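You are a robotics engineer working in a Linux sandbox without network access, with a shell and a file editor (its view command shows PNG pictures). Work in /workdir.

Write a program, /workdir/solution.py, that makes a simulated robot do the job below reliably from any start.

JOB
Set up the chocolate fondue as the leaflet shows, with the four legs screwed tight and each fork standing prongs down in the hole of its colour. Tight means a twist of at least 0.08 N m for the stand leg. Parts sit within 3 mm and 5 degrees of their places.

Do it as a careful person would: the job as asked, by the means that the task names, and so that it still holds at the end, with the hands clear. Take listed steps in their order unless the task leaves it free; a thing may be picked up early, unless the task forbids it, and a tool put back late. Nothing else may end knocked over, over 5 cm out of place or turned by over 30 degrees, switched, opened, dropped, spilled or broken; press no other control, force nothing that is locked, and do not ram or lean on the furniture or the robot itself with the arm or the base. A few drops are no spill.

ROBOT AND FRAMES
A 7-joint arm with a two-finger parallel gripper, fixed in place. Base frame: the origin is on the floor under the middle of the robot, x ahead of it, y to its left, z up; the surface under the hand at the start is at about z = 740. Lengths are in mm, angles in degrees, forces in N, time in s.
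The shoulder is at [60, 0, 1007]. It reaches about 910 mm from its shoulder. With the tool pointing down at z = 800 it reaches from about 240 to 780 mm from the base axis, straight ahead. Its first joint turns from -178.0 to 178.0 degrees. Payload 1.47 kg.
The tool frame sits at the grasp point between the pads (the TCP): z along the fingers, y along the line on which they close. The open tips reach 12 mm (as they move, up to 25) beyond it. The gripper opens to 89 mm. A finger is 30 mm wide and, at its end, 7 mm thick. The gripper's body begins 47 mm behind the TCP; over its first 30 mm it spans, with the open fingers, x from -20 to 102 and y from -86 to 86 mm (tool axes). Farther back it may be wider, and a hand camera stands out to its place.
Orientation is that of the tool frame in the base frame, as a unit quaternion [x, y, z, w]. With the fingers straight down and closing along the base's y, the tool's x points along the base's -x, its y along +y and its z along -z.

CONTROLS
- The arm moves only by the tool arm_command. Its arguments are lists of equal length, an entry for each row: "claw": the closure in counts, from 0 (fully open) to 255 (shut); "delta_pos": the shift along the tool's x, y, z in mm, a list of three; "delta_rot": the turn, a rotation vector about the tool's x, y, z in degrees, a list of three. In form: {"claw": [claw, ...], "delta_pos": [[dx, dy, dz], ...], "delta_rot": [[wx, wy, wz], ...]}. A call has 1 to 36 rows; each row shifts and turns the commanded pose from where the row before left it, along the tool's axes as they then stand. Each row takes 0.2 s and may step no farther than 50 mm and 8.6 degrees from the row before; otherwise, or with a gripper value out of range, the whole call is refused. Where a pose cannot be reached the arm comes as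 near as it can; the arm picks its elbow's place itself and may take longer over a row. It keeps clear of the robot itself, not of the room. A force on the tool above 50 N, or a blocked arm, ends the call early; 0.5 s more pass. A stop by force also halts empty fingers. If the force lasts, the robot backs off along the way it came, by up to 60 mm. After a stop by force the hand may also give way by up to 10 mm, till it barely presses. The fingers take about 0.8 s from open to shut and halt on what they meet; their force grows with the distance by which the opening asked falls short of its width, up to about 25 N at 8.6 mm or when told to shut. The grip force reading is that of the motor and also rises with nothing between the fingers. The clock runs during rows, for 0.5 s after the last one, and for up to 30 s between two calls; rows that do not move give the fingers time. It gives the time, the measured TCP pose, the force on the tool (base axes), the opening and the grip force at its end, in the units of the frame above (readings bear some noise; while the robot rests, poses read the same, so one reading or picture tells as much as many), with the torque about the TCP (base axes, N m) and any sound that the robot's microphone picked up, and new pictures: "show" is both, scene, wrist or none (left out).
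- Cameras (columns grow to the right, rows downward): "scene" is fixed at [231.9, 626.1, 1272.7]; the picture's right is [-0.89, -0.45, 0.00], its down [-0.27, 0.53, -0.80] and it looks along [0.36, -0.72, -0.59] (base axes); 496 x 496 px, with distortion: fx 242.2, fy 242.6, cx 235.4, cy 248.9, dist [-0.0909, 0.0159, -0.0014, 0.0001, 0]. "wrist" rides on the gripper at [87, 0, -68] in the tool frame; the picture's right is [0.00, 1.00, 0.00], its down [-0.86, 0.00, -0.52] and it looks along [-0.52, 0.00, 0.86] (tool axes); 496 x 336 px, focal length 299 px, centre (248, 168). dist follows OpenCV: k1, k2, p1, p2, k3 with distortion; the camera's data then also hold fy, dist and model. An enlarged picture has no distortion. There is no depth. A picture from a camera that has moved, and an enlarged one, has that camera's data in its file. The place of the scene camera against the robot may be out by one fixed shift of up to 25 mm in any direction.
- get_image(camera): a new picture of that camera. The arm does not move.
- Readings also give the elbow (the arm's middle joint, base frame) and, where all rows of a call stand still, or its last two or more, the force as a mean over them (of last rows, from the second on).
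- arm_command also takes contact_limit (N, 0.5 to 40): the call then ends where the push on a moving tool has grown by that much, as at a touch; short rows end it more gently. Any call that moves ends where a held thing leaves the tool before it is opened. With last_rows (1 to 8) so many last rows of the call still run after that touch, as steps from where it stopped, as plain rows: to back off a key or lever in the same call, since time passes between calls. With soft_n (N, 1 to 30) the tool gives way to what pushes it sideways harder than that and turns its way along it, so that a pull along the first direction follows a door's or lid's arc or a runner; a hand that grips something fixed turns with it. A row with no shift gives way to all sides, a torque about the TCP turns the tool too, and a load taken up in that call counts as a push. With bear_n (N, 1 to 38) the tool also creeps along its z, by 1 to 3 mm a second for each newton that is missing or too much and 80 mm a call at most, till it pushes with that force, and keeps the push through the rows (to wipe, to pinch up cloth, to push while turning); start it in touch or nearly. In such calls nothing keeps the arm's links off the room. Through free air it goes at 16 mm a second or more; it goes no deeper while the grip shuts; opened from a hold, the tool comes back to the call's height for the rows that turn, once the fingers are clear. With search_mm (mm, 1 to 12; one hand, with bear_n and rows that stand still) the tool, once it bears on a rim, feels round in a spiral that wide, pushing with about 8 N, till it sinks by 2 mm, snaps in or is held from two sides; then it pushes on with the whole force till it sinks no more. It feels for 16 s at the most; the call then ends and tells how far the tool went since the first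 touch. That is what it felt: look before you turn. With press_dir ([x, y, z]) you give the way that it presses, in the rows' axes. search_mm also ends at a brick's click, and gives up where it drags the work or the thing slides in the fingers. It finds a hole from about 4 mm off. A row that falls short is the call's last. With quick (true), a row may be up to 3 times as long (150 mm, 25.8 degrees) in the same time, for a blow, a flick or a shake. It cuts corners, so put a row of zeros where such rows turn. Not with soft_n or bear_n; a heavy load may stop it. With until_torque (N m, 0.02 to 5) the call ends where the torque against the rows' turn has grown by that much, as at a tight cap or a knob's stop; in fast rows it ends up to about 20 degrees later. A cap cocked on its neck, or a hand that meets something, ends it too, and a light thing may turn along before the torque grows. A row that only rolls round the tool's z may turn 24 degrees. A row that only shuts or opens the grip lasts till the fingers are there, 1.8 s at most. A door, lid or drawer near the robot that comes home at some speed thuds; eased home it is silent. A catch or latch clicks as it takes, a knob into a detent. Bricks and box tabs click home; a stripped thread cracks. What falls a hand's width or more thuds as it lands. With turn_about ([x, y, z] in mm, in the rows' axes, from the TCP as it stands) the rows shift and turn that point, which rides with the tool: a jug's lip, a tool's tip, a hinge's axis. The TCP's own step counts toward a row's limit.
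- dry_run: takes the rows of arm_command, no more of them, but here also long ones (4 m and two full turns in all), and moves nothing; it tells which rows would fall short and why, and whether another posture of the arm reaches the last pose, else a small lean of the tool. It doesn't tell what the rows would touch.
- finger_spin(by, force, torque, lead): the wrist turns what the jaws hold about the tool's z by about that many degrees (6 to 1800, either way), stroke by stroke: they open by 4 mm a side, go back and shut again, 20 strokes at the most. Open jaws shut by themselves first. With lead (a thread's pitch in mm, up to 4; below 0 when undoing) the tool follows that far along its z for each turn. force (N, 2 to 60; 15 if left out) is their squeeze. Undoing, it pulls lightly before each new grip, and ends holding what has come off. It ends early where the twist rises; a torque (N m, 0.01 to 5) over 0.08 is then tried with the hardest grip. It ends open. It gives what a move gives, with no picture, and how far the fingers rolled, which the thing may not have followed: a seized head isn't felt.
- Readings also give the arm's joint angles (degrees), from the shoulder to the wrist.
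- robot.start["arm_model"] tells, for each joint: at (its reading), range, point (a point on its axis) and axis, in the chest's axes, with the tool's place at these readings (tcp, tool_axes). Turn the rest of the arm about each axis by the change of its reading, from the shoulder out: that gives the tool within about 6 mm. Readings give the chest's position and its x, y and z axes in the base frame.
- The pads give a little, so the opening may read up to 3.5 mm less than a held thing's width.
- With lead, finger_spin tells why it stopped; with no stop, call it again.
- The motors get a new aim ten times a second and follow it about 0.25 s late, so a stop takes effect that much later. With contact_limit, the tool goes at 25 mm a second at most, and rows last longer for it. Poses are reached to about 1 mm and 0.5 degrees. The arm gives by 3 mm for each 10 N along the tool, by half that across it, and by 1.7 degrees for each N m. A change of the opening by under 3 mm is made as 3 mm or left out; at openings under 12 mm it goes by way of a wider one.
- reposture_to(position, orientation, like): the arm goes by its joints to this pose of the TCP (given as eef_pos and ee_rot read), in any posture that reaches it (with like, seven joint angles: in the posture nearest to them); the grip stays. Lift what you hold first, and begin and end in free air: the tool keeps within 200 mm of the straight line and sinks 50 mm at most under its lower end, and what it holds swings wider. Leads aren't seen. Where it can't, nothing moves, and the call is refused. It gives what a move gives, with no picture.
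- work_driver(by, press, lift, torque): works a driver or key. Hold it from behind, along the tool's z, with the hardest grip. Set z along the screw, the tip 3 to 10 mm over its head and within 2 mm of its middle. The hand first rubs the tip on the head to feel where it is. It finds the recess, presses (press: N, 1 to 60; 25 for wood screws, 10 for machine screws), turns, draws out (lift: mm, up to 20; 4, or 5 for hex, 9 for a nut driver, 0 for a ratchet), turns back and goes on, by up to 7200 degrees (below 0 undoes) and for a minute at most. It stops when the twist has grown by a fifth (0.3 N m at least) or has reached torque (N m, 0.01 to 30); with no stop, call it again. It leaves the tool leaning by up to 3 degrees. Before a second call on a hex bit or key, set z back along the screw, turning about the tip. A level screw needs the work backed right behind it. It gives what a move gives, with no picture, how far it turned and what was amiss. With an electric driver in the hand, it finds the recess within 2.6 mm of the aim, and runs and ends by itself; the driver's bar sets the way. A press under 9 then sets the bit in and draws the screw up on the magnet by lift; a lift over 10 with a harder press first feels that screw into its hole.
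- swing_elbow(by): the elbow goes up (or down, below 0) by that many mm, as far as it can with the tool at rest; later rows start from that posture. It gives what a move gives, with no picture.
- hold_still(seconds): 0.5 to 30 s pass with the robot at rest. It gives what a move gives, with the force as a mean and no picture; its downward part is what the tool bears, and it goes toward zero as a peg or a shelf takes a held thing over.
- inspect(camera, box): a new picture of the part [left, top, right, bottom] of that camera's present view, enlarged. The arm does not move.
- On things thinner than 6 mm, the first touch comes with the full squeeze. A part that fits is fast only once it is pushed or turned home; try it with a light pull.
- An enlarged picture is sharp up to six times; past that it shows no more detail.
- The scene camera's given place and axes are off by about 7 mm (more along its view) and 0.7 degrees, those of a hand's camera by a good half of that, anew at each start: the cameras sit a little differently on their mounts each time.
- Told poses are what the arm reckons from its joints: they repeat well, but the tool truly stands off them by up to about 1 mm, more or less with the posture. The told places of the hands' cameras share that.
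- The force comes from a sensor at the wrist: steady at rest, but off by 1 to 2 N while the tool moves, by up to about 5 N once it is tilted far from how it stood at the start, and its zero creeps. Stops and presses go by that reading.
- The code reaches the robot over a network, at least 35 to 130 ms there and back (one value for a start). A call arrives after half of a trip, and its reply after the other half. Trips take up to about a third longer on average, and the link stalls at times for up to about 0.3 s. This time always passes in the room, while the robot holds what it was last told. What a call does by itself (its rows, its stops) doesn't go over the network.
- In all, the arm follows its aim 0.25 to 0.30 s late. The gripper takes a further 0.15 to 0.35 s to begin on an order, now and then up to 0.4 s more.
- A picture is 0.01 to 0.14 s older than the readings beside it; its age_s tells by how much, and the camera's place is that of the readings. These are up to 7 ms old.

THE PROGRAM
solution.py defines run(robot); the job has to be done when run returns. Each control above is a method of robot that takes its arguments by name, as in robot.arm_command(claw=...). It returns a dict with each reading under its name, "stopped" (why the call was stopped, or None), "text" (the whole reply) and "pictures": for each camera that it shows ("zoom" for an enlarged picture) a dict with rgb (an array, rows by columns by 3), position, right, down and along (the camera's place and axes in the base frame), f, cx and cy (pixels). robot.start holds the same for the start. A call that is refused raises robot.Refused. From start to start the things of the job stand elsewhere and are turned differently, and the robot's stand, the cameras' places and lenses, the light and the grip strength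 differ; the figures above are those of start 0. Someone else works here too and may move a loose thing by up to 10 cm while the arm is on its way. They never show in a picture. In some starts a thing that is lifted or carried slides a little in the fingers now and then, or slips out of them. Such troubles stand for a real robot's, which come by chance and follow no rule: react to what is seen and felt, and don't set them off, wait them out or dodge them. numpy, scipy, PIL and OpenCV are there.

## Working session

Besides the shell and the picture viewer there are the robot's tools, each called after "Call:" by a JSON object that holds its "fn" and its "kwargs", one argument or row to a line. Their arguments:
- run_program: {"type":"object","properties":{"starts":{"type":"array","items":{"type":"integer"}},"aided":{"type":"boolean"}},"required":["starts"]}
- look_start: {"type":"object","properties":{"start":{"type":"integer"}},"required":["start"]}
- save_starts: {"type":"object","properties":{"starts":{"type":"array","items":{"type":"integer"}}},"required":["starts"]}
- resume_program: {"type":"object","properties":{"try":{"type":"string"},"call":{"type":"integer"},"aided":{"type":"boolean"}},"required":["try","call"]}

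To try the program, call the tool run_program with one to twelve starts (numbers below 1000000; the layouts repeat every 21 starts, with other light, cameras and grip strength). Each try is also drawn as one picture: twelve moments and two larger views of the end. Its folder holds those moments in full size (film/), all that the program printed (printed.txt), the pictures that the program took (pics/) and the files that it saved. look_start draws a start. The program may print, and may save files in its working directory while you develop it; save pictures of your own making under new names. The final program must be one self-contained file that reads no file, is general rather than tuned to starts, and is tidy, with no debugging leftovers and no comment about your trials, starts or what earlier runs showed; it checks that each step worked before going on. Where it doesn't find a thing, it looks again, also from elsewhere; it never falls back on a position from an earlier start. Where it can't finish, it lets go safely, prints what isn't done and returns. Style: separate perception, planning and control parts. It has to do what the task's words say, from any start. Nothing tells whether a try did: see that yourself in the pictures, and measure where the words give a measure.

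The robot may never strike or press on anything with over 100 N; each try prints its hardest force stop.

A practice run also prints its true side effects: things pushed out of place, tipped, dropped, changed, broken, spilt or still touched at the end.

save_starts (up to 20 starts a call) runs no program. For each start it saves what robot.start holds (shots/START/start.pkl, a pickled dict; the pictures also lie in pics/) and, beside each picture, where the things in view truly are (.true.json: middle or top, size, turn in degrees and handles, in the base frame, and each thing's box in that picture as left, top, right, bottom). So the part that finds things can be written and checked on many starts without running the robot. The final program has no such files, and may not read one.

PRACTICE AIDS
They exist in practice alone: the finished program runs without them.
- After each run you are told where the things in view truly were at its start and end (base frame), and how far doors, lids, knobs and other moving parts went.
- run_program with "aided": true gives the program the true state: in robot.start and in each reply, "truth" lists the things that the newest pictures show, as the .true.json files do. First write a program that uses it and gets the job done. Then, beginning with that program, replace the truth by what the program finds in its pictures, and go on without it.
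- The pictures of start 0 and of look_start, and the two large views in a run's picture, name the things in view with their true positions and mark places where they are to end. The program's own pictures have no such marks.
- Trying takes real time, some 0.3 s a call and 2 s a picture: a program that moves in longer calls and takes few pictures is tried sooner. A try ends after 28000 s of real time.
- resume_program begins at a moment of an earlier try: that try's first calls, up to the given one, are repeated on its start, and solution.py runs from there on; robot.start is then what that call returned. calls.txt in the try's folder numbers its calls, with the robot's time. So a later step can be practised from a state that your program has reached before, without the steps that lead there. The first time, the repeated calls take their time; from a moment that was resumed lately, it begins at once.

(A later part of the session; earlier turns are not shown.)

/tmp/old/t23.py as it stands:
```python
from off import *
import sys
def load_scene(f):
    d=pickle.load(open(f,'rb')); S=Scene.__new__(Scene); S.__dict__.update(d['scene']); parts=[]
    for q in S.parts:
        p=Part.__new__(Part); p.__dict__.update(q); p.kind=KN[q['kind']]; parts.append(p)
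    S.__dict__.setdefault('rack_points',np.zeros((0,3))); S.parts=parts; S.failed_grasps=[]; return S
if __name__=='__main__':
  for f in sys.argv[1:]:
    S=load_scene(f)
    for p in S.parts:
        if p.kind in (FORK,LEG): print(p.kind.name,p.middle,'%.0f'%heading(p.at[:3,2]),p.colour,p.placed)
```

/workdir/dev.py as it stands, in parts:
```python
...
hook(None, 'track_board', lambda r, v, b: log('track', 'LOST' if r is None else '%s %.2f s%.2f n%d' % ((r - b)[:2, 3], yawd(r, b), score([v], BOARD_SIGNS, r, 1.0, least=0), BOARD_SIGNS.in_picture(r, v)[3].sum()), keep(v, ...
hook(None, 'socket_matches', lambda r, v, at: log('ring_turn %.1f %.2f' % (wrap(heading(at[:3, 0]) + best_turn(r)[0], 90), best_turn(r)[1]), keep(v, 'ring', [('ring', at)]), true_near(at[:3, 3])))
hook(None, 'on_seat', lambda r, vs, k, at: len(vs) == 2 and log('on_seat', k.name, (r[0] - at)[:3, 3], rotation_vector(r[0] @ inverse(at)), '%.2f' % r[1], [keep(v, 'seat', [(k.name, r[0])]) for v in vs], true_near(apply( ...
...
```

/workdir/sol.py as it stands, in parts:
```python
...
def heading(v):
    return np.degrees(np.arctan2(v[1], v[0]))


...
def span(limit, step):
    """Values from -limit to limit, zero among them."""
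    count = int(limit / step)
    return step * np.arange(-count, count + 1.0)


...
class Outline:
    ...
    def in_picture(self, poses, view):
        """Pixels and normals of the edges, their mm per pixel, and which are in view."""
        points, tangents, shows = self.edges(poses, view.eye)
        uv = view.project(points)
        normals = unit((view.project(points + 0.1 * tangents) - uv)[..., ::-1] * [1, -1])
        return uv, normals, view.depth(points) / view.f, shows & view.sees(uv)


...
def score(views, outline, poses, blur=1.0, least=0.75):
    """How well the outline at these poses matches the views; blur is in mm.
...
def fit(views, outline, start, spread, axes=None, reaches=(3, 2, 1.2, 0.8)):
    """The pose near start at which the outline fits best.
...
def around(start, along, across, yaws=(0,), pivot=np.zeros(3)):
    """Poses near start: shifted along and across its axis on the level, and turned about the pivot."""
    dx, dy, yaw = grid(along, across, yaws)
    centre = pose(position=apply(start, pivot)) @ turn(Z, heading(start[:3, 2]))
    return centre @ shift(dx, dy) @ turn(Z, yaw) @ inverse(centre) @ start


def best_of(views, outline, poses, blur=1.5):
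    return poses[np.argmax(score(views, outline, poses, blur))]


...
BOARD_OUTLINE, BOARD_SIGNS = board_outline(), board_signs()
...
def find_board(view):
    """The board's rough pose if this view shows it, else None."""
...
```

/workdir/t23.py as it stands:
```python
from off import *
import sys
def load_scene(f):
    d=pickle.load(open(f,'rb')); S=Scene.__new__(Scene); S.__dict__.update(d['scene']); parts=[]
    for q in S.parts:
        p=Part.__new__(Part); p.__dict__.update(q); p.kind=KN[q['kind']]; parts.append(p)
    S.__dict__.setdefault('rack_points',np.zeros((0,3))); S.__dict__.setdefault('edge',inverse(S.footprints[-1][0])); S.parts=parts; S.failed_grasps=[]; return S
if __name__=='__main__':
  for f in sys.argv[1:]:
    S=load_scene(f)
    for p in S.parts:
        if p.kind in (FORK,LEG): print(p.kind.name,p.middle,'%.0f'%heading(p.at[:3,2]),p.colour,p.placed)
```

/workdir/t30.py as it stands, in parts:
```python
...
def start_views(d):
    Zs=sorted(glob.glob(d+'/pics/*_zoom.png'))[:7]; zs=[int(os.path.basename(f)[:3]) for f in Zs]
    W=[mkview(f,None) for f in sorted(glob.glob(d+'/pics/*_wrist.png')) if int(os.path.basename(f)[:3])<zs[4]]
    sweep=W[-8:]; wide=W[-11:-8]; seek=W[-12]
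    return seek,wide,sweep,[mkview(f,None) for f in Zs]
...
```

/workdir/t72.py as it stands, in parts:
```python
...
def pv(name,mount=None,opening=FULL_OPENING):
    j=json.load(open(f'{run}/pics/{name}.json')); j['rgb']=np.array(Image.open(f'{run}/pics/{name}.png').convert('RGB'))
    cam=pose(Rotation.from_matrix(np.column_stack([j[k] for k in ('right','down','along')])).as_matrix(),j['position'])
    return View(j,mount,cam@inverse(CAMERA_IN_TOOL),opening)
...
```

Call:
{"fn": "run_program", "kwargs": {
  "starts": [174,177,180,181,182,183,184,185,186,187,188,189]
}}

```text
start 174: the program ran to its end; ended at 2527 s after 1452 calls; force stops 0; side effects: none; picture: runs/030_start174/film.png
truly, at the start (base frame, mm): fondue board middle [463.0, 435.0, 782.0], turned -45.0 degrees; tea light holder middle [308.0, 395.0, 748.0], turned 54.0 degrees; tea light middle [154.0, 349.0, 749.0], turned 102.0 degrees; pot ring middle [530.0, 92.0, 747.0], turned 53.0 degrees; fondue pot middle [755.0, 317.0, 771.0], turned 15.0 degrees; fondue pot lid middle [385.0, 204.0, 760.0], turned -133.0 degrees; dipping dish middle [33.0, 495.0, 756.0], turned 77.0 degrees; dipping dish middle [175.0, 475.0, 756.0], turned -58.0 degrees; dipping dish middle [270.0, 303.0, 756.0], turned -178.0 degrees; dipping dish middle [-26.0, 582.0, 756.0], turned -93.0 degrees; fondue fork middle [214.0, 620.0, 764.0], turned -31.0 degrees; fondue fork middle [116.0, 679.0, 764.0], turned -31.0 degrees; fondue fork middle [279.0, 581.0, 764.0], turned -31.0 degrees; fondue fork middle [181.0, 640.0, 764.0], turned -31.0 degrees; fondue fork middle [246.0, 600.0, 764.0], turned -31.0 degrees; fondue fork middle [149.0, 659.0, 764.0], turned -31.0 degrees
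truly, at the end (base frame, mm): fondue board middle [462.0, 434.0, 782.0], turned -45.0 degrees; pot ring middle [462.0, 434.0, 839.0], turned 45.0 degrees; fondue pot middle [440.0, 411.0, 861.0], turned -46.0 degrees; fondue pot lid middle [463.0, 434.0, 906.0], turned -117.0 degrees; dipping dish middle [334.0, 486.0, 772.0], turned 46.0 degrees; dipping dish middle [563.0, 357.0, 772.0], turned -104.0 degrees; dipping dish middle [385.0, 535.0, 772.0], turned 180.0 degrees; dipping dish middle [513.0, 307.0, 772.0], turned -153.0 degrees; fondue fork middle [410.0, 593.0, 849.0], turned -82.0 degrees; fondue fork middle [429.0, 569.0, 849.0], turned -94.0 degrees; fondue fork middle [451.0, 545.0, 849.0], turned -93.0 degrees; fondue fork middle [572.0, 429.0, 849.0], turned 13.0 degrees; fondue fork middle [598.0, 398.0, 849.0], turned 24.0 degrees; fondue fork middle [619.0, 380.0, 849.0], turned 10.0 degrees; stand leg middle [462.0, 490.0, 802.0], turned 104.0 degrees

start 177: the program ran to its end; ended at 2368 s after 1228 calls; force stops 0; side effects: none; picture: runs/030_start177/film.png
truly, at the start (base frame, mm): fondue board middle [467.0, 448.0, 782.0], turned -42.0 degrees; tea light holder middle [352.0, 310.0, 748.0], turned -124.0 degrees; tea light middle [344.0, 190.0, 749.0], turned -39.0 degrees; pot ring middle [515.0, 77.0, 747.0], turned 112.0 degrees; fondue pot middle [757.0, 313.0, 771.0], turned 23.0 degrees; fondue pot lid middle [437.0, 236.0, 760.0], turned -139.0 degrees; dipping dish middle [288.0, 375.0, 756.0], turned -152.0 degrees; dipping dish middle [212.0, 437.0, 756.0], turned -66.0 degrees; dipping dish middle [12.0, 539.0, 756.0], turned -146.0 degrees; dipping dish middle [87.0, 493.0, 756.0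], turned 8.0 degrees; fondue fork middle [232.0, 648.0, 764.0], turned -42.0 degrees; fondue fork middle [148.0, 725.0, 764.0], turned -42.0 degrees; fondue fork middle [288.0, 597.0, 764.0], turned -42.0 degrees; fondue fork middle [204.0, 674.0, 764.0], turned -42.0 degrees; fondue fork middle [260.0, 623.0, 764.0], turned -42.0 degrees; fondue fork middle [176.0, 700.0, 764.0], turned -42.0 degrees
truly, at the end (base frame, mm): fondue board middle [463.0, 446.0, 782.0], turned -42.0 degrees; tea light holder middle [463.0, 447.0, 764.0], turned -121.0 degrees; tea light middle [463.0, 448.0, 772.0], turned -20.0 degrees; pot ring middle [464.0, 446.0, 839.0], turned 138.0 degrees; fondue pot middle [442.0, 422.0, 861.0], turned -43.0 degrees; fondue pot lid middle [465.0, 446.0, 906.0], turned -121.0 degrees; dipping dish middle [381.0, 544.0, 772.0], turned -150.0 degrees; dipping dish middle [569.0, 375.0, 772.0], turned -104.0 degrees; dipping dish middle [521.0, 322.0, 772.0], turned 159.0 degrees; dipping dish middle [335.0, 491.0, 772.0], turned -19.0 degrees; fondue fork middle [402.0, 602.0, 849.0], turned -88.0 degrees; fondue fork middle [421.0, 579.0, 849.0], turned -90.0 degrees; fondue fork middle [446.0, 556.0, 849.0], turned -78.0 degrees; fondue fork middle [575.0, 444.0, 849.0], turned 27.0 degrees; fondue fork middle [601.0, 419.0, 849.0], turned 30.0 degrees; fondue fork middle [624.0, 402.0, 849.0], turned 13.0 degrees

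start 180: the program ran to its end; ended at 2401 s after 1306 calls; force stops 0; side effects: none; picture: runs/030_start180/film.png
truly, at the start (base frame, mm): fondue board middle [635.0, -20.0, 782.0], turned -90.0 degrees; tea light holder middle [461.0, 57.0, 748.0], turned 140.0 degrees; tea light middle [472.0, -23.0, 749.0], turned -58.0 degrees; pot ring middle [423.0, -309.0, 747.0], turned -69.0 degrees; fondue pot middle [666.0, -297.0, 771.0], turned 2.0 degrees; fondue pot lid middle [421.0, -130.0, 760.0], turned 74.0 degrees; dipping dish middle [390.0, 171.0, 756.0], turned -82.0 degrees; dipping dish middle [488.0, 214.0, 756.0], turned -180.0 degrees; dipping dish middle [498.0, 323.0, 756.0], turned 167.0 degrees; dipping dish middle [445.0, 419.0, 756.0], turned -172.0 degrees; fondue fork middle [641.0, 298.0, 764.0], turned -85.0 degrees; fondue fork middle [632.0, 411.0, 764.0], turned -85.0 degrees; fondue fork middle [648.0, 222.0, 764.0], turned -85.0 degrees; fondue fork middle [638.0, 336.0, 764.0], turned -85.0 degrees; fondue fork middle [645.0, 260.0, 764.0], turned -85.0 degrees; fondue fork middle [635.0, 373.0, 764.0], turned -85.0 degrees
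truly, at the end (base frame, mm): fondue board middle [633.0, -20.0, 782.0], turned -90.0 degrees; tea light holder middle [633.0, -20.0, 764.0], turned 124.0 degrees; tea light middle [632.0, -20.0, 772.0], turned -59.0 degrees; pot ring middle [633.0, -20.0, 839.0], turned 0.0 degrees; fondue pot middle [600.0, -20.0, 861.0], turned -90.0 degrees; fondue pot lid middle [634.0, -19.0, 906.0], turned 89.0 degrees; dipping dish middle [651.0, 105.0, 772.0], turned -93.0 degrees; dipping dish middle [650.0, -146.0, 772.0], turned 131.0 degrees; dipping dish middle [580.0, 107.0, 772.0], turned 137.0 degrees; dipping dish middle [579.0, -147.0, 772.0], turned 127.0 degrees; fondue fork middle [710.0, 130.0, 849.0], turned -122.0 degrees; fondue fork middle [709.0, 94.0, 849.0], turned -147.0 degrees; fondue fork middle [708.0, 60.0, 849.0], turned -151.0 degrees; fondue fork middle [707.0, -101.0, 849.0], turned -16.0 degrees; fondue fork middle [707.0, -135.0, 849.0], turned -17.0 degrees; fondue fork middle [707.0, -169.0, 849.0], turned -33.0 degrees

start 181: the program ran to its end; ended at 2848 s after 1497 calls; force stops 0; side effects: none; picture: runs/030_start181/film.png
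truly, at the start (base frame, mm): fondue board middle [653.0, -2.0, 782.0], turned -91.0 degrees; tea light holder middle [496.0, 18.0, 748.0], turned -155.0 degrees; tea light middle [453.0, 246.0, 749.0], turned 8.0 degrees; pot ring middle [511.0, -290.0, 747.0], turned -85.0 degrees; fondue pot middle [665.0, -317.0, 771.0], turned 0.0 degrees; fondue pot lid middle [466.0, -147.0, 760.0], turned -178.0 degrees; dipping dish middle [387.0, 148.0, 756.0], turned -36.0 degrees; dipping dish middle [378.0, 273.0, 756.0], turned -32.0 degrees; dipping dish middle [503.0, 94.0, 756.0], turned 3.0 degrees; dipping dish middle [438.0, 374.0, 756.0], turned 57.0 degrees; fondue fork middle [645.0, 297.0, 764.0], turned -91.0 degrees; fondue fork middle [647.0, 411.0, 764.0], turned -91.0 degrees; fondue fork middle [644.0, 221.0, 764.0], turned -91.0 degrees; fondue fork middle [645.0, 335.0, 764.0], turned -91.0 degrees; fondue fork middle [644.0, 259.0, 764.0], turned -91.0 degrees; fondue fork middle [646.0, 373.0, 764.0], turned -91.0 degrees
truly, at the end (base frame, mm): fondue board middle [652.0, -2.0, 782.0], turned -91.0 degrees; tea light holder middle [653.0, -2.0, 764.0], turned 175.0 degrees; tea light middle [654.0, -1.0, 772.0], turned -23.0 degrees; pot ring middle [652.0, -2.0, 839.0], turned -91.0 degrees; fondue pot middle [620.0, -2.0, 861.0], turned -91.0 degrees; fondue pot lid middle [652.0, -3.0, 906.0], turned -164.0 degrees; dipping dish middle [672.0, 124.0, 772.0], turned -51.0 degrees; dipping dish middle [669.0, -128.0, 772.0], turned -77.0 degrees; dipping dish middle [602.0, 125.0, 772.0], turned -12.0 degrees; dipping dish middle [599.0, -127.0, 772.0], turned -4.0 degrees; fondue fork middle [726.0, 150.0, 849.0], turned -141.0 degrees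; fondue fork middle [724.0, 118.0, 849.0], turned -138.0 degrees; fondue fork middle [724.0, 83.0, 849.0], turned -122.0 degrees; fondue fork middle [725.0, -84.0, 849.0], turned -18.0 degrees; fondue fork middle [724.0, -121.0, 849.0], turned -62.0 degrees; fondue fork middle [722.0, -157.0, 849.0], turned -33.0 degrees

start 182: the program ran to its end; ended at 2411 s after 1330 calls; force stops 0; side effects: none; picture: runs/030_start182/film.png
truly, at the start (base frame, mm): fondue board middle [428.0, 470.0, 782.0], turned -45.0 degrees; tea light holder middle [215.0, 363.0, 748.0], turned 124.0 degrees; tea light middle [306.0, 336.0, 749.0], turned -25.0 degrees; pot ring middle [526.0, 181.0, 747.0], turned -55.0 degrees; fondue pot middle [647.0, 293.0, 771.0], turned 45.0 degrees; fondue pot lid middle [369.0, 249.0, 760.0], turned -133.0 degrees; dipping dish middle [240.0, 280.0, 756.0], turned -145.0 degrees; dipping dish middle [153.0, 521.0, 756.0], turned 45.0 degrees; dipping dish middle [180.0, 441.0, 756.0], turned 144.0 degrees; dipping dish middle [27.0, 514.0, 756.0], turned -120.0 degrees; fondue fork middle [207.0, 659.0, 764.0], turned -44.0 degrees; fondue fork middle [125.0, 738.0, 764.0], turned -44.0 degrees; fondue fork middle [262.0, 606.0, 764.0], turned -44.0 degrees; fondue fork middle [180.0, 685.0, 764.0], turned -44.0 degrees; fondue fork middle [235.0, 632.0, 764.0], turned -44.0 degrees; fondue fork middle [153.0, 711.0, 764.0], turned -44.0 degrees
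truly, at the end (base frame, mm): fondue board middle [426.0, 469.0, 782.0], turned -45.0 degrees; pot ring middle [426.0, 469.0, 839.0], turned -45.0 degrees; fondue pot middle [403.0, 447.0, 861.0], turned -47.0 degrees; fondue pot lid middle [426.0, 470.0, 906.0], turned -119.0 degrees; dipping dish middle [349.0, 570.0, 772.0], turned -145.0 degrees; dipping dish middle [478.0, 343.0, 772.0], turned 15.0 degrees; dipping dish middle [528.0, 392.0, 772.0], turned 113.0 degrees; dipping dish middle [299.0, 521.0, 772.0], turned -149.0 degrees; fondue fork middle [366.0, 627.0, 849.0], turned -80.0 degrees; fondue fork middle [396.0, 603.0, 849.0], turned -98.0 degrees; fondue fork middle [414.0, 580.0, 849.0], turned -94.0 degrees; fondue fork middle [538.0, 458.0, 849.0], turned 26.0 degrees; fondue fork middle [562.0, 434.0, 849.0], turned 40.0 degrees; fondue fork middle [584.0, 414.0, 849.0], turned 11.0 degrees; stand leg middle [426.0, 525.0, 802.0], turned 146.0 degrees

start 183: the program ran to its end; ended at 2365 s after 1229 calls; force stops 0; side effects: none; picture: runs/030_start183/film.png
truly, at the start (base frame, mm): fondue board middle [634.0, 91.0, 782.0], turned -92.0 degrees; tea light holder middle [485.0, 200.0, 748.0], turned 70.0 degrees; tea light middle [401.0, 211.0, 749.0], turned -173.0 degrees; pot ring middle [416.0, -213.0, 747.0], turned 80.0 degrees; fondue pot middle [594.0, -199.0, 771.0], turned 2.0 degrees; fondue pot lid middle [443.0, 61.0, 760.0], turned 156.0 degrees; dipping dish middle [388.0, 319.0, 756.0], turned 23.0 degrees; dipping dish middle [507.0, 419.0, 756.0], turned 92.0 degrees; dipping dish middle [412.0, 445.0, 756.0], turned 171.0 degrees; dipping dish middle [500.0, 319.0, 756.0], turned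 159.0 degrees; fondue fork middle [639.0, 380.0, 764.0], turned -90.0 degrees; fondue fork middle [640.0, 494.0, 764.0], turned -90.0 degrees; fondue fork middle [639.0, 304.0, 764.0], turned -90.0 degrees; fondue fork middle [640.0, 418.0, 764.0], turned -90.0 degrees; fondue fork middle [639.0, 342.0, 764.0], turned -90.0 degrees; fondue fork middle [640.0, 456.0, 764.0], turned -90.0 degrees
truly, at the end (base frame, mm): fondue board middle [633.0, 91.0, 782.0], turned -92.0 degrees; tea light holder middle [632.0, 92.0, 764.0], turned 53.0 degrees; tea light middle [632.0, 92.0, 772.0], turned 155.0 degrees; pot ring middle [633.0, 92.0, 839.0], turned 88.0 degrees; fondue pot middle [602.0, 93.0, 861.0], turned -91.0 degrees; fondue pot lid middle [634.0, 92.0, 906.0], turned 153.0 degrees; dipping dish middle [655.0, 216.0, 772.0], turned 15.0 degrees; dipping dish middle [576.0, -33.0, 772.0], turned 59.0 degrees; dipping dish middle [585.0, 220.0, 772.0], turned 139.0 degrees; dipping dish middle [645.0, -36.0, 772.0], turned 124.0 degrees; fondue fork middle [712.0, 240.0, 849.0], turned -125.0 degrees; fondue fork middle [708.0, 209.0, 849.0], turned -143.0 degrees; fondue fork middle [711.0, 170.0, 849.0], turned -126.0 degrees; fondue fork middle [704.0, 8.0, 849.0], turned -19.0 degrees; fondue fork middle [701.0, -32.0, 849.0], turned -4.0 degrees; fondue fork middle [702.0, -60.0, 849.0], turned -38.0 degrees

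start 184: the program ran to its end; ended at 2523 s after 1277 calls; force stops 0; side effects: none; picture: runs/030_start184/film.png
truly, at the start (base frame, mm): fondue board middle [523.0, 386.0, 782.0], turned -44.0 degrees; tea light holder middle [350.0, 361.0, 748.0], turned -141.0 degrees; tea light middle [218.0, 504.0, 749.0], turned -142.0 degrees; pot ring middle [531.0, 47.0, 747.0], turned -138.0 degrees; fondue pot middle [858.0, 220.0, 771.0], turned 132.0 degrees; fondue pot lid middle [444.0, 167.0, 760.0], turned -140.0 degrees; dipping dish middle [347.0, 246.0, 756.0], turned -49.0 degrees; dipping dish middle [248.0, 307.0, 756.0], turned 6.0 degrees; dipping dish middle [192.0, 383.0, 756.0], turned 64.0 degrees; dipping dish middle [111.0, 530.0, 756.0], turned 54.0 degrees; fondue fork middle [281.0, 620.0, 764.0], turned -32.0 degrees; fondue fork middle [184.0, 680.0, 764.0], turned -32.0 degrees; fondue fork middle [345.0, 580.0, 764.0], turned -32.0 degrees; fondue fork middle [248.0, 640.0, 764.0], turned -32.0 degrees; fondue fork middle [313.0, 600.0, 764.0], turned -32.0 degrees; fondue fork middle [216.0, 660.0, 764.0], turned -32.0 degrees
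truly, at the end (base frame, mm): fondue board middle [522.0, 383.0, 782.0], turned -44.0 degrees; tea light holder middle [522.0, 382.0, 764.0], turned -153.0 degrees; tea light middle [522.0, 383.0, 772.0], turned -170.0 degrees; pot ring middle [522.0, 382.0, 839.0], turned -134.0 degrees; fondue pot middle [502.0, 357.0, 861.0], turned -41.0 degrees; fondue pot lid middle [522.0, 382.0, 906.0], turned -124.0 degrees; dipping dish middle [443.0, 483.0, 772.0], turned -33.0 degrees; dipping dish middle [395.0, 432.0, 772.0], turned 18.0 degrees; dipping dish middle [626.0, 308.0, 772.0], turned 23.0 degrees; dipping dish middle [578.0, 258.0, 772.0], turned -5.0 degrees; fondue fork middle [459.0, 540.0, 849.0], turned -92.0 degrees; fondue fork middle [484.0, 517.0, 849.0], turned -91.0 degrees; fondue fork middle [514.0, 493.0, 849.0], turned -107.0 degrees; fondue fork middle [634.0, 374.0, 849.0], turned 12.0 degrees; fondue fork middle [659.0, 351.0, 849.0], turned 11.0 degrees; fondue fork middle [684.0, 328.0, 849.0], turned 13.0 degrees

start 185: the program ran to its end; ended at 2403 s after 1358 calls; force stops 0; side effects: none; picture: runs/030_start185/film.png
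truly, at the start (base frame, mm): fondue board middle [652.0, -27.0, 782.0], turned -90.0 degrees; tea light holder middle [476.0, 102.0, 748.0], turned 151.0 degrees; tea light middle [366.0, 132.0, 749.0], turned -124.0 degrees; pot ring middle [484.0, -311.0, 747.0], turned 38.0 degrees; fondue pot middle [658.0, -310.0, 771.0], turned -5.0 degrees; fondue pot lid middle [434.0, -119.0, 760.0], turned 44.0 degrees; dipping dish middle [397.0, 443.0, 756.0], turned -69.0 degrees; dipping dish middle [483.0, 245.0, 756.0], turned 102.0 degrees; dipping dish middle [414.0, 10.0, 756.0], turned -3.0 degrees; dipping dish middle [403.0, 329.0, 756.0], turned 80.0 degrees; fondue fork middle [619.0, 285.0, 764.0], turned -81.0 degrees; fondue fork middle [602.0, 398.0, 764.0], turned -81.0 degrees; fondue fork middle [630.0, 210.0, 764.0], turned -81.0 degrees; fondue fork middle [613.0, 323.0, 764.0], turned -81.0 degrees; fondue fork middle [625.0, 248.0, 764.0], turned -81.0 degrees; fondue fork middle [608.0, 360.0, 764.0], turned -81.0 degrees
truly, at the end (base frame, mm): fondue board middle [651.0, -27.0, 782.0], turned -91.0 degrees; tea light holder middle [651.0, -28.0, 764.0], turned 135.0 degrees; tea light middle [652.0, -28.0, 772.0], turned -154.0 degrees; pot ring middle [651.0, -28.0, 839.0], turned 89.0 degrees; fondue pot middle [618.0, -28.0, 861.0], turned -91.0 degrees; fondue pot lid middle [650.0, -29.0, 906.0], turned 58.0 degrees; dipping dish middle [597.0, -153.0, 772.0], turned -130.0 degrees; dipping dish middle [600.0, 100.0, 772.0], turned 87.0 degrees; dipping dish middle [669.0, 98.0, 772.0], turned 13.0 degrees; dipping dish middle [667.0, -154.0, 772.0], turned 20.0 degrees; fondue fork middle [724.0, 124.0, 849.0], turned -96.0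 degrees; fondue fork middle [727.0, 88.0, 849.0], turned -142.0 degrees; fondue fork middle [728.0, 55.0, 849.0], turned -142.0 degrees; fondue fork middle [722.0, -115.0, 849.0], turned -19.0 degrees; fondue fork middle [721.0, -148.0, 849.0], turned -20.0 degrees; fondue fork middle [721.0, -183.0, 849.0], turned -21.0 degrees

start 186: the program ran to its end; ended at 2373 s after 1252 calls; force stops 0; side effects: none; picture: runs/030_start186/film.png
truly, at the start (base frame, mm): fondue board middle [635.0, 80.0, 782.0], turned -90.0 degrees; tea light holder middle [378.0, 221.0, 748.0], turned 112.0 degrees; tea light middle [376.0, 435.0, 749.0], turned 74.0 degrees; pot ring middle [500.0, -190.0, 747.0], turned -70.0 degrees; fondue pot middle [665.0, -218.0, 771.0], turned 0.0 degrees; fondue pot lid middle [413.0, -12.0, 760.0], turned -108.0 degrees; dipping dish middle [473.0, 175.0, 756.0], turned -61.0 degrees; dipping dish middle [426.0, 326.0, 756.0], turned 119.0 degrees; dipping dish middle [411.0, 567.0, 756.0], turned -83.0 degrees; dipping dish middle [697.0, 558.0, 756.0], turned 71.0 degrees; fondue fork middle [643.0, 368.0, 764.0], turned -97.0 degrees; fondue fork middle [656.0, 481.0, 764.0], turned -97.0 degrees; fondue fork middle [634.0, 292.0, 764.0], turned -97.0 degrees; fondue fork middle [647.0, 406.0, 764.0], turned -97.0 degrees; fondue fork middle [638.0, 330.0, 764.0], turned -97.0 degrees; fondue fork middle [651.0, 443.0, 764.0], turned -97.0 degrees
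truly, at the end (base frame, mm): fondue board middle [630.0, 78.0, 782.0], turned -90.0 degrees; pot ring middle [630.0, 78.0, 839.0], turned 0.0 degrees; fondue pot middle [598.0, 77.0, 861.0], turned -90.0 degrees; fondue pot lid middle [631.0, 78.0, 906.0], turned -92.0 degrees; dipping dish middle [647.0, 204.0, 772.0], turned -62.0 degrees; dipping dish middle [647.0, -48.0, 772.0], turned 74.0 degrees; dipping dish middle [577.0, 205.0, 772.0], turned -143.0 degrees; dipping dish middle [578.0, -48.0, 772.0], turned 11.0 degrees; fondue fork middle [704.0, 228.0, 849.0], turned -135.0 degrees; fondue fork middle [700.0, 199.0, 849.0], turned -141.0 degrees; fondue fork middle [706.0, 161.0, 849.0], turned -122.0 degrees; fondue fork middle [705.0, -2.0, 849.0], turned -18.0 degrees; fondue fork middle [704.0, -37.0, 849.0], turned -2.0 degrees; fondue fork middle [702.0, -77.0, 849.0], turned -35.0 degrees; stand leg middle [590.0, 118.0, 802.0], turned -165.0 degrees; stand leg middle [670.0, 118.0, 802.0], turned -15.0 degrees

start 187: the program ran to its end; ended at 2250 s after 1188 calls; force stops 0; side effects: none; picture: runs/030_start187/film.png
truly, at the start (base frame, mm): fondue board middle [500.0, 403.0, 782.0], turned -45.0 degrees; tea light holder middle [326.0, 222.0, 748.0], turned 96.0 degrees; tea light middle [366.0, 142.0, 749.0], turned -137.0 degrees; pot ring middle [606.0, 121.0, 747.0], turned -30.0 degrees; fondue pot middle [725.0, 236.0, 771.0], turned 43.0 degrees; fondue pot lid middle [462.0, 188.0, 760.0], turned -135.0 degrees; dipping dish middle [326.0, 368.0, 756.0], turned 116.0 degrees; dipping dish middle [67.0, 548.0, 756.0], turned -158.0 degrees; dipping dish middle [117.0, 452.0, 756.0], turned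 27.0 degrees; dipping dish middle [248.0, 313.0, 756.0], turned 89.0 degrees; fondue fork middle [288.0, 624.0, 764.0], turned -47.0 degrees; fondue fork middle [209.0, 707.0, 764.0], turned -47.0 degrees; fondue fork middle [340.0, 569.0, 764.0], turned -47.0 degrees; fondue fork middle [262.0, 652.0, 764.0], turned -47.0 degrees; fondue fork middle [314.0, 597.0, 764.0], turned -47.0 degrees; fondue fork middle [235.0, 680.0, 764.0], turned -47.0 degrees
truly, at the end (base frame, mm): fondue board middle [499.0, 402.0, 782.0], turned -45.0 degrees; tea light middle [499.0, 403.0, 772.0], turned -107.0 degrees; pot ring middle [499.0, 402.0, 839.0], turned -45.0 degrees; fondue pot middle [478.0, 378.0, 861.0], turned -43.0 degrees; fondue pot lid middle [500.0, 402.0, 906.0], turned -124.0 degrees; dipping dish middle [600.0, 326.0, 772.0], turned 83.0 degrees; dipping dish middle [550.0, 275.0, 772.0], turned 141.0 degrees; dipping dish middle [372.0, 454.0, 772.0], turned -3.0 degrees; dipping dish middle [421.0, 503.0, 772.0], turned 91.0 degrees; fondue fork middle [439.0, 561.0, 849.0], turned -91.0 degrees; fondue fork middle [463.0, 537.0, 849.0], turned -92.0 degrees; fondue fork middle [491.0, 512.0, 849.0], turned -92.0 degrees; fondue fork middle [608.0, 398.0, 849.0], turned 29.0 degrees; fondue fork middle [635.0, 374.0, 849.0], turned -18.0 degrees; fondue fork middle [659.0, 344.0, 849.0], turned 14.0 degrees; stand leg middle [499.0, 346.0, 802.0], turned 109.0 degrees

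start 188: the program ran to its end; ended at 2634 s after 1414 calls; force stops 0; side effects: none; picture: runs/030_start188/film.png
truly, at the start (base frame, mm): fondue board middle [506.0, 416.0, 782.0], turned -44.0 degrees; tea light holder middle [305.0, 386.0, 748.0], turned -144.0 degrees; tea light middle [251.0, 293.0, 749.0], turned 176.0 degrees; pot ring middle [490.0, 100.0, 747.0], turned -136.0 degrees; fondue pot middle [692.0, 179.0, 771.0], turned 37.0 degrees; fondue pot lid middle [377.0, 248.0, 760.0], turned 71.0 degrees; dipping dish middle [182.0, 365.0, 756.0], turned 21.0 degrees; dipping dish middle [226.0, 461.0, 756.0], turned -146.0 degrees; dipping dish middle [65.0, 567.0, 756.0], turned -123.0 degrees; dipping dish middle [116.0, 470.0, 756.0], turned 58.0 degrees; fondue fork middle [277.0, 602.0, 764.0], turned -45.0 degrees; fondue fork middle [197.0, 683.0, 764.0], turned -45.0 degrees; fondue fork middle [330.0, 548.0, 764.0], turned -45.0 degrees; fondue fork middle [250.0, 629.0, 764.0], turned -45.0 degrees; fondue fork middle [303.0, 575.0, 764.0], turned -45.0 degrees; fondue fork middle [223.0, 656.0, 764.0], turned -45.0 degrees
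truly, at the end (base frame, mm): fondue board middle [506.0, 416.0, 782.0], turned -44.0 degrees; pot ring middle [506.0, 416.0, 839.0], turned -134.0 degrees; fondue pot middle [484.0, 393.0, 861.0], turned -44.0 degrees; fondue pot lid middle [507.0, 417.0, 906.0], turned 72.0 degrees; dipping dish middle [426.0, 516.0, 772.0], turned 6.0 degrees; dipping dish middle [379.0, 466.0, 772.0], turned -159.0 degrees; dipping dish middle [560.0, 291.0, 772.0], turned 178.0 degrees; dipping dish middle [609.0, 341.0, 772.0], turned 17.0 degrees; fondue fork middle [444.0, 572.0, 849.0], turned -52.0 degrees; fondue fork middle [474.0, 550.0, 849.0], turned -90.0 degrees; fondue fork middle [495.0, 530.0, 849.0], turned -94.0 degrees; fondue fork middle [620.0, 409.0, 849.0], turned 28.0 degrees; fondue fork middle [643.0, 384.0, 849.0], turned 29.0 degrees; fondue fork middle [665.0, 366.0, 849.0], turned 13.0 degrees; stand leg middle [449.0, 415.0, 802.0], turned 137.0 degrees; stand leg middle [504.0, 472.0, 802.0], turned -12.0 degrees

start 189: the program ran to its end; ended at 2416 s after 1310 calls; force stops 0; side effects: none; picture: runs/030_start189/film.png
truly, at the start (base frame, mm): fondue board middle [635.0, -20.0, 782.0], turned -90.0 degrees; tea light holder middle [471.0, 9.0, 748.0], turned 108.0 degrees; tea light middle [447.0, 95.0, 749.0], turned 156.0 degrees; pot ring middle [458.0, -300.0, 747.0], turned -59.0 degrees; fondue pot middle [665.0, -318.0, 771.0], turned 0.0 degrees; fondue pot lid middle [415.0, -127.0, 760.0], turned 171.0 degrees; dipping dish middle [371.0, 141.0, 756.0], turned 14.0 degrees; dipping dish middle [386.0, 432.0, 756.0], turned 86.0 degrees; dipping dish middle [492.0, 262.0, 756.0], turned -96.0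 degrees; dipping dish middle [494.0, 344.0, 756.0], turned 156.0 degrees; fondue fork middle [656.0, 272.0, 764.0], turned -92.0 degrees; fondue fork middle [659.0, 386.0, 764.0], turned -92.0 degrees; fondue fork middle [653.0, 196.0, 764.0], turned -92.0 degrees; fondue fork middle [657.0, 310.0, 764.0], turned -92.0 degrees; fondue fork middle [654.0, 234.0, 764.0], turned -92.0 degrees; fondue fork middle [658.0, 348.0, 764.0], turned -92.0 degrees
truly, at the end (base frame, mm): fondue board middle [614.0, -22.0, 782.0], turned -94.0 degrees; tea light middle [614.0, -22.0, 772.0], turned 137.0 degrees; pot ring middle [614.0, -23.0, 839.0], turned -4.0 degrees; fondue pot middle [582.0, -20.0, 861.0], turned -96.0 degrees; fondue pot lid middle [614.0, -24.0, 906.0], turned -179.0 degrees; dipping dish middle [642.0, 102.0, 772.0], turned -6.0 degrees; dipping dish middle [572.0, 108.0, 772.0], turned 34.0 degrees; dipping dish middle [622.0, -149.0, 772.0], turned -145.0 degrees; dipping dish middle [552.0, -144.0, 772.0], turned 107.0 degrees; fondue fork middle [701.0, 121.0, 849.0], turned -129.0 degrees; fondue fork middle [694.0, 92.0, 849.0], turned -142.0 degrees; fondue fork middle [691.0, 58.0, 849.0], turned -124.0 degrees; fondue fork middle [682.0, -108.0, 849.0], turned -23.0 degrees; fondue fork middle [680.0, -142.0, 849.0], turned -21.0 degrees; fondue fork middle [676.0, -176.0, 849.0], turned -21.0 degrees; stand leg middle [657.0, 14.0, 802.0], turned 90.0 degrees
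```

```bash
cd /workdir; for r in runs/030_*; do echo "$r: $(cat $r/printed.txt | tr '\n' ';')"; done; cat pv.py; head -5 runs/030_start189/calls.txt; ls runs/030_start189/pics | wc -l
```

```text
runs/030_start174: 
runs/030_start177: 
runs/030_start180: 
runs/030_start181: 
runs/030_start182: 
runs/030_start183: 
runs/030_start184: 
runs/030_start185: 
runs/030_start186: 
runs/030_start187: 
runs/030_start188: 
runs/030_start189: 
import glob,json,cv2,sys,numpy as np
run,a,b=sys.argv[1],int(sys.argv[2]),int(sys.argv[3]); cols=int(sys.argv[4]) if len(sys.argv)>4 else 4; w=int(sys.argv[5]) if len(sys.argv)>5 else 380
n=lambda f:int(f.split('/')[-1].split('_')[0])
fs=[f for f in sorted(glob.glob(f'/workdir/runs/{run}/pics/*.png'),key=n) if a<=n(f)<=b]
ims=[]
for f in fs[:24]:
    im=cv2.imread(f); im=cv2.resize(im,(w,int(w*.68)),interpolation=cv2.INTER_AREA); j=json.load(open(f[:-3]+'json'))
    cv2.putText(im,f.split('/')[-1][:-4]+' '+str(np.round(j['position']).astype(int)),(3,14),0,.45,(0,255,255),1); ims.append(im)
while len(ims)%cols: ims.append(ims[0]*0)
cv2.imwrite('/workdir/v/a.png',np.vstack([np.hstack(ims[i:i+cols]) for i in range(0,len(ims),cols)]))
1 6.7 s arm_command
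2 7.8 s hold_still
3 7.9 s get_image
4 10.8 s arm_command
5 11.9 s hold_still
512
```

View /workdir/runs/030_start189/film.png

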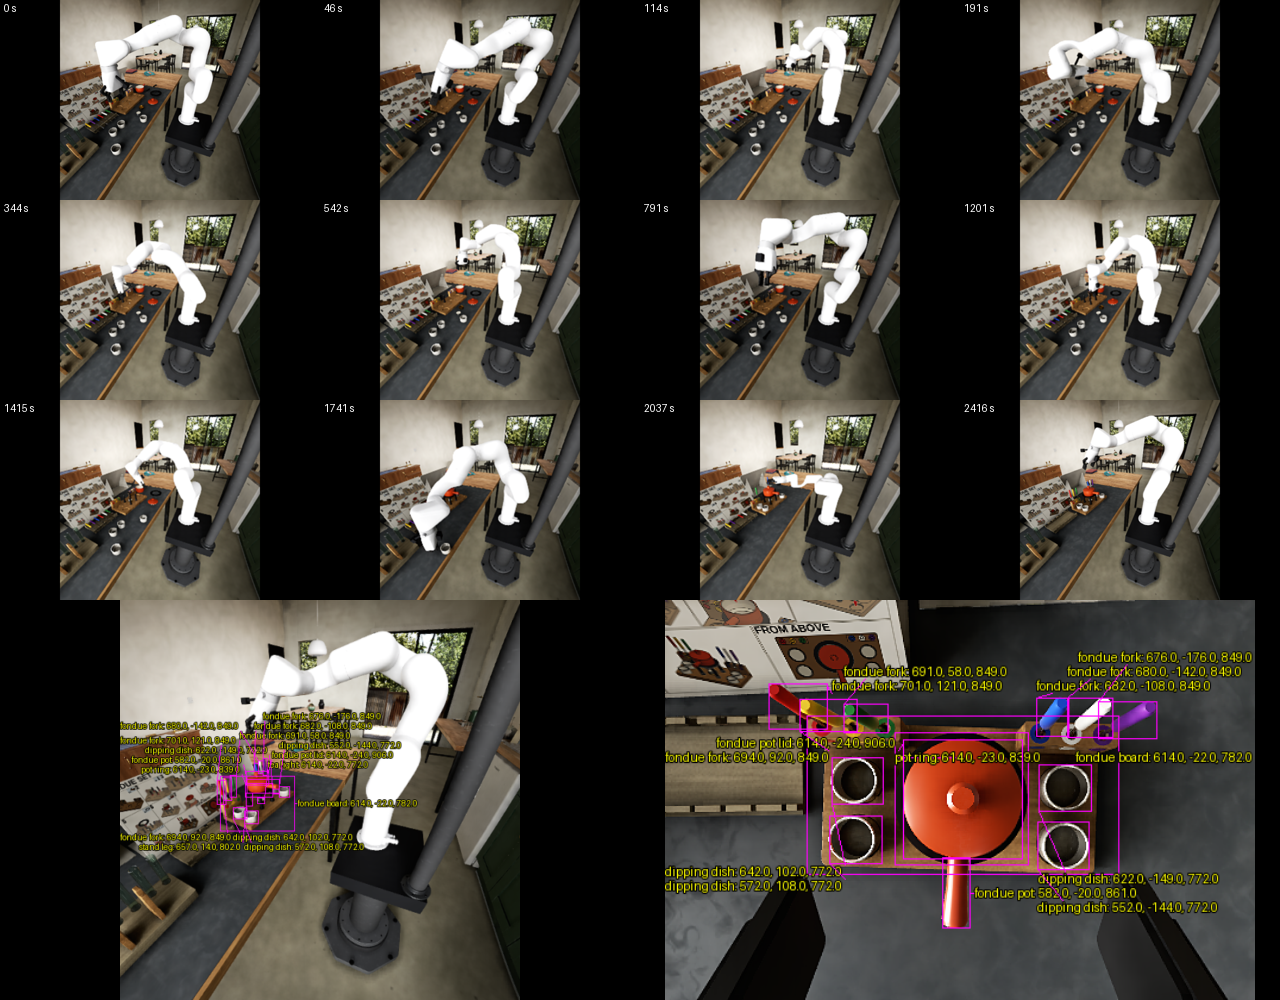

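```bash
cd /workdir && cat > t78.py <<'E'
import t72
from t72 import *
t72.run=run=sys.argv[1]
n=lambda f:int(f.split('/')[-1].split('_')[0])
fs=sorted(glob.glob(run+'/pics/*_wrist.png'),key=n)
board=None
for f in fs[:8]:
    b=find_board(pv(os.path.basename(f)[:-4]))
    if b is not None: board=b
for f in fs:
    v=pv(os.path.basename(f)[:-4])
    if BOARD_OUTLINE.in_picture(board,v)[3].mean()<0.75: continue
    at=best_of([v],BOARD_OUTLINE,around(board,span(24,3),span(24,3),span(5,1)),2.5)
    at=fit([v],BOARD_OUTLINE,at,[3,3,0,0,0,1],reaches=(3,2,1))
    s=score([v],BOARD_OUTLINE,at,1.5)
    if s>.25: print(n(f),at[:2,3],'%.1f %.2f'%(heading(at[:3,0]),s))
E
timeout 500 python3 t78.py runs/030_start189
```

```text
4 [634.68 -19.93] 0.1 0.68
8 [634.6 -19.8] 0.1 0.68
11 [634.02 -19.23] 0.1 0.67
18 [634.22 -20.53] 0.2 0.66
28 [634.31 -19.35] 0.0 0.63
31 [634.84 -20.39] 0.2 0.69
177 [633.79 -19.77] 0.4 0.74
292 [614.93 -21.54] -4.2 0.76
295 [615.45 -21.76] -4.2 0.68
296 [615.45 -21.8 ] -4.1 0.68
299 [615.17 -21.4 ] -4.1 0.74
346 [614.49 -21.69] -4.4 0.73
473 [614.31 -21.68] -4.3 0.73
598 [613.89 -21.56] -4.4 0.73
637 [613.97 -21.55] -4.4 0.74
679 [613.93 -21.16] -4.4 0.75
730 [613.94 -21.38] -4.4 0.73
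773 [613.81 -21.44] -4.4 0.66
815 [613.86 -21.43] -4.4 0.69
856 [613.81 -21.62] -4.4 0.67
895 [613.83 -21.63] -4.4 0.64
922 [613.65 -22.53] -4.3 0.61
986 [613.74 -22.59] -4.3 0.58
1027 [613.46 -22.87] -4.3 0.58
1080 [613.56 -22.45] -4.3 0.57
1138 [613.75 -22.59] -4.3 0.55
1192 [613.62 -22.56] -4.3 0.55
1250 [613.71 -22.76] -4.3 0.55
1309 [613.67 -22.3 ] -4.3 0.51
1370 [613.72 -22.4 ] -4.3 0.52
```

```bash
cd /workdir && python3 pv.py 030_start189 177 300 5 300; ls runs/030_start189/pics | grep png | sort -n | awk -F_ '$1>=170 && $1<=300' | tr '\n' ' '; sed -n 165,275p runs/030_start189/calls.txt | awk '{printf "%s %s %s | ", $1,$2,$4}'
```

```text
173_zoom.png 177_wrist.png 178_zoom.png 182_wrist.png 183_zoom.png 184_zoom.png 190_zoom.png 203_zoom.png 207_zoom.png 226_zoom.png 230_zoom.png 243_zoom.png 246_zoom.png 247_wrist.png 257_zoom.png 258_wrist.png 268_zoom.png 271_zoom.png 288_zoom.png 292_wrist.png 295_wrist.png 296_wrist.png 299_wrist.png 165 386.3 arm_command | 166 389.8 arm_command | 167 390.9 arm_command | 168 391.9 arm_command | 169 393.0 arm_command | 170 394.0 arm_command | 171 395.3 arm_command | 172 396.4 hold_still | 173 396.5 inspect | 174 403.9 arm_command | 175 405.0 hold_still | 176 405.1 inspect | 177 406.5 arm_command | 178 407.6 arm_command | 179 408.6 arm_command | 180 409.7 arm_command | 181 411.1 arm_command | 182 412.2 arm_command | 183 413.2 arm_command | 184 414.3 arm_command | 185 415.4 arm_command | 186 418.3 arm_command | 187 419.6 arm_command | 188 421.4 arm_command | 189 425.7 arm_command | 190 431.8 reposture_to | 191 434.0 arm_command | 192 435.7 arm_command | 193 436.8 hold_still | 194 436.9 inspect | 195 439.5 arm_command | 196 441.9 arm_command | 197 443.0 hold_still | 198 443.1 inspect | 199 444.7 arm_command | 200 445.7 arm_command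 | 201 446.8 arm_command | 202 447.8 arm_command | 203 451.3 arm_command | 204 452.3 arm_command | 205 453.4 arm_command | 206 454.4 arm_command | 207 455.6 arm_command | 208 457.1 arm_command | 209 458.2 hold_still | 210 458.3 inspect | 211 463.7 arm_command | 212 464.8 hold_still | 213 464.9 inspect | 214 465.2 get_image | 215 466.5 arm_command | 216 467.5 arm_command | 217 468.6 arm_command | 218 469.6 arm_command | 219 471.2 arm_command | 220 488.5 arm_command | 221 489.3 arm_command | 222 490.4 hold_still | 223 490.5 inspect | 224 490.9 get_image | 225 492.0 arm_command | 226 493.1 arm_command | 227 494.1 arm_command | 228 495.2 arm_command | 229 496.4 arm_command | 230 513.6 arm_command | 231 514.5 arm_command | 232 515.6 hold_still | 233 515.7 inspect | 234 520.2 arm_command | 235 521.4 hold_still | 236 521.5 inspect | 237 522.7 arm_command | 238 523.8 arm_command | 239 524.9 arm_command | 240 525.9 arm_command | 241 527.8 arm_command | 242 528.8 arm_command | 243 529.9 arm_command | 244 530.9 arm_command | 245 532.0 arm_command | 246 533.7 arm_command | 247 535.1 arm_command | 248 537.0 arm_command | 249 539.3 arm_command | 250 541.1 arm_command | 251 542.2 hold_still | 252 542.4 inspect | 253 544.5 arm_command | 254 547.6 arm_command | 255 548.7 hold_still | 256 548.8 get_image | 257 550.7 arm_command | 258 551.8 hold_still | 259 551.9 get_image | 260 553.0 get_image | 261 554.7 arm_command | 262 555.8 hold_still | 263 556.0 get_image | 264 558.8 arm_command | 265 559.9 hold_still | 266 560.0 get_image | 267 560.2 inspect | 268 560.4 inspect | 269 562.5 arm_command | 270 565.1 arm_command | 271 566.2 hold_still | 272 566.4 inspect | 273 567.9 arm_command | 274 569.0 arm_command | 275 570.0 arm_command | 
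```

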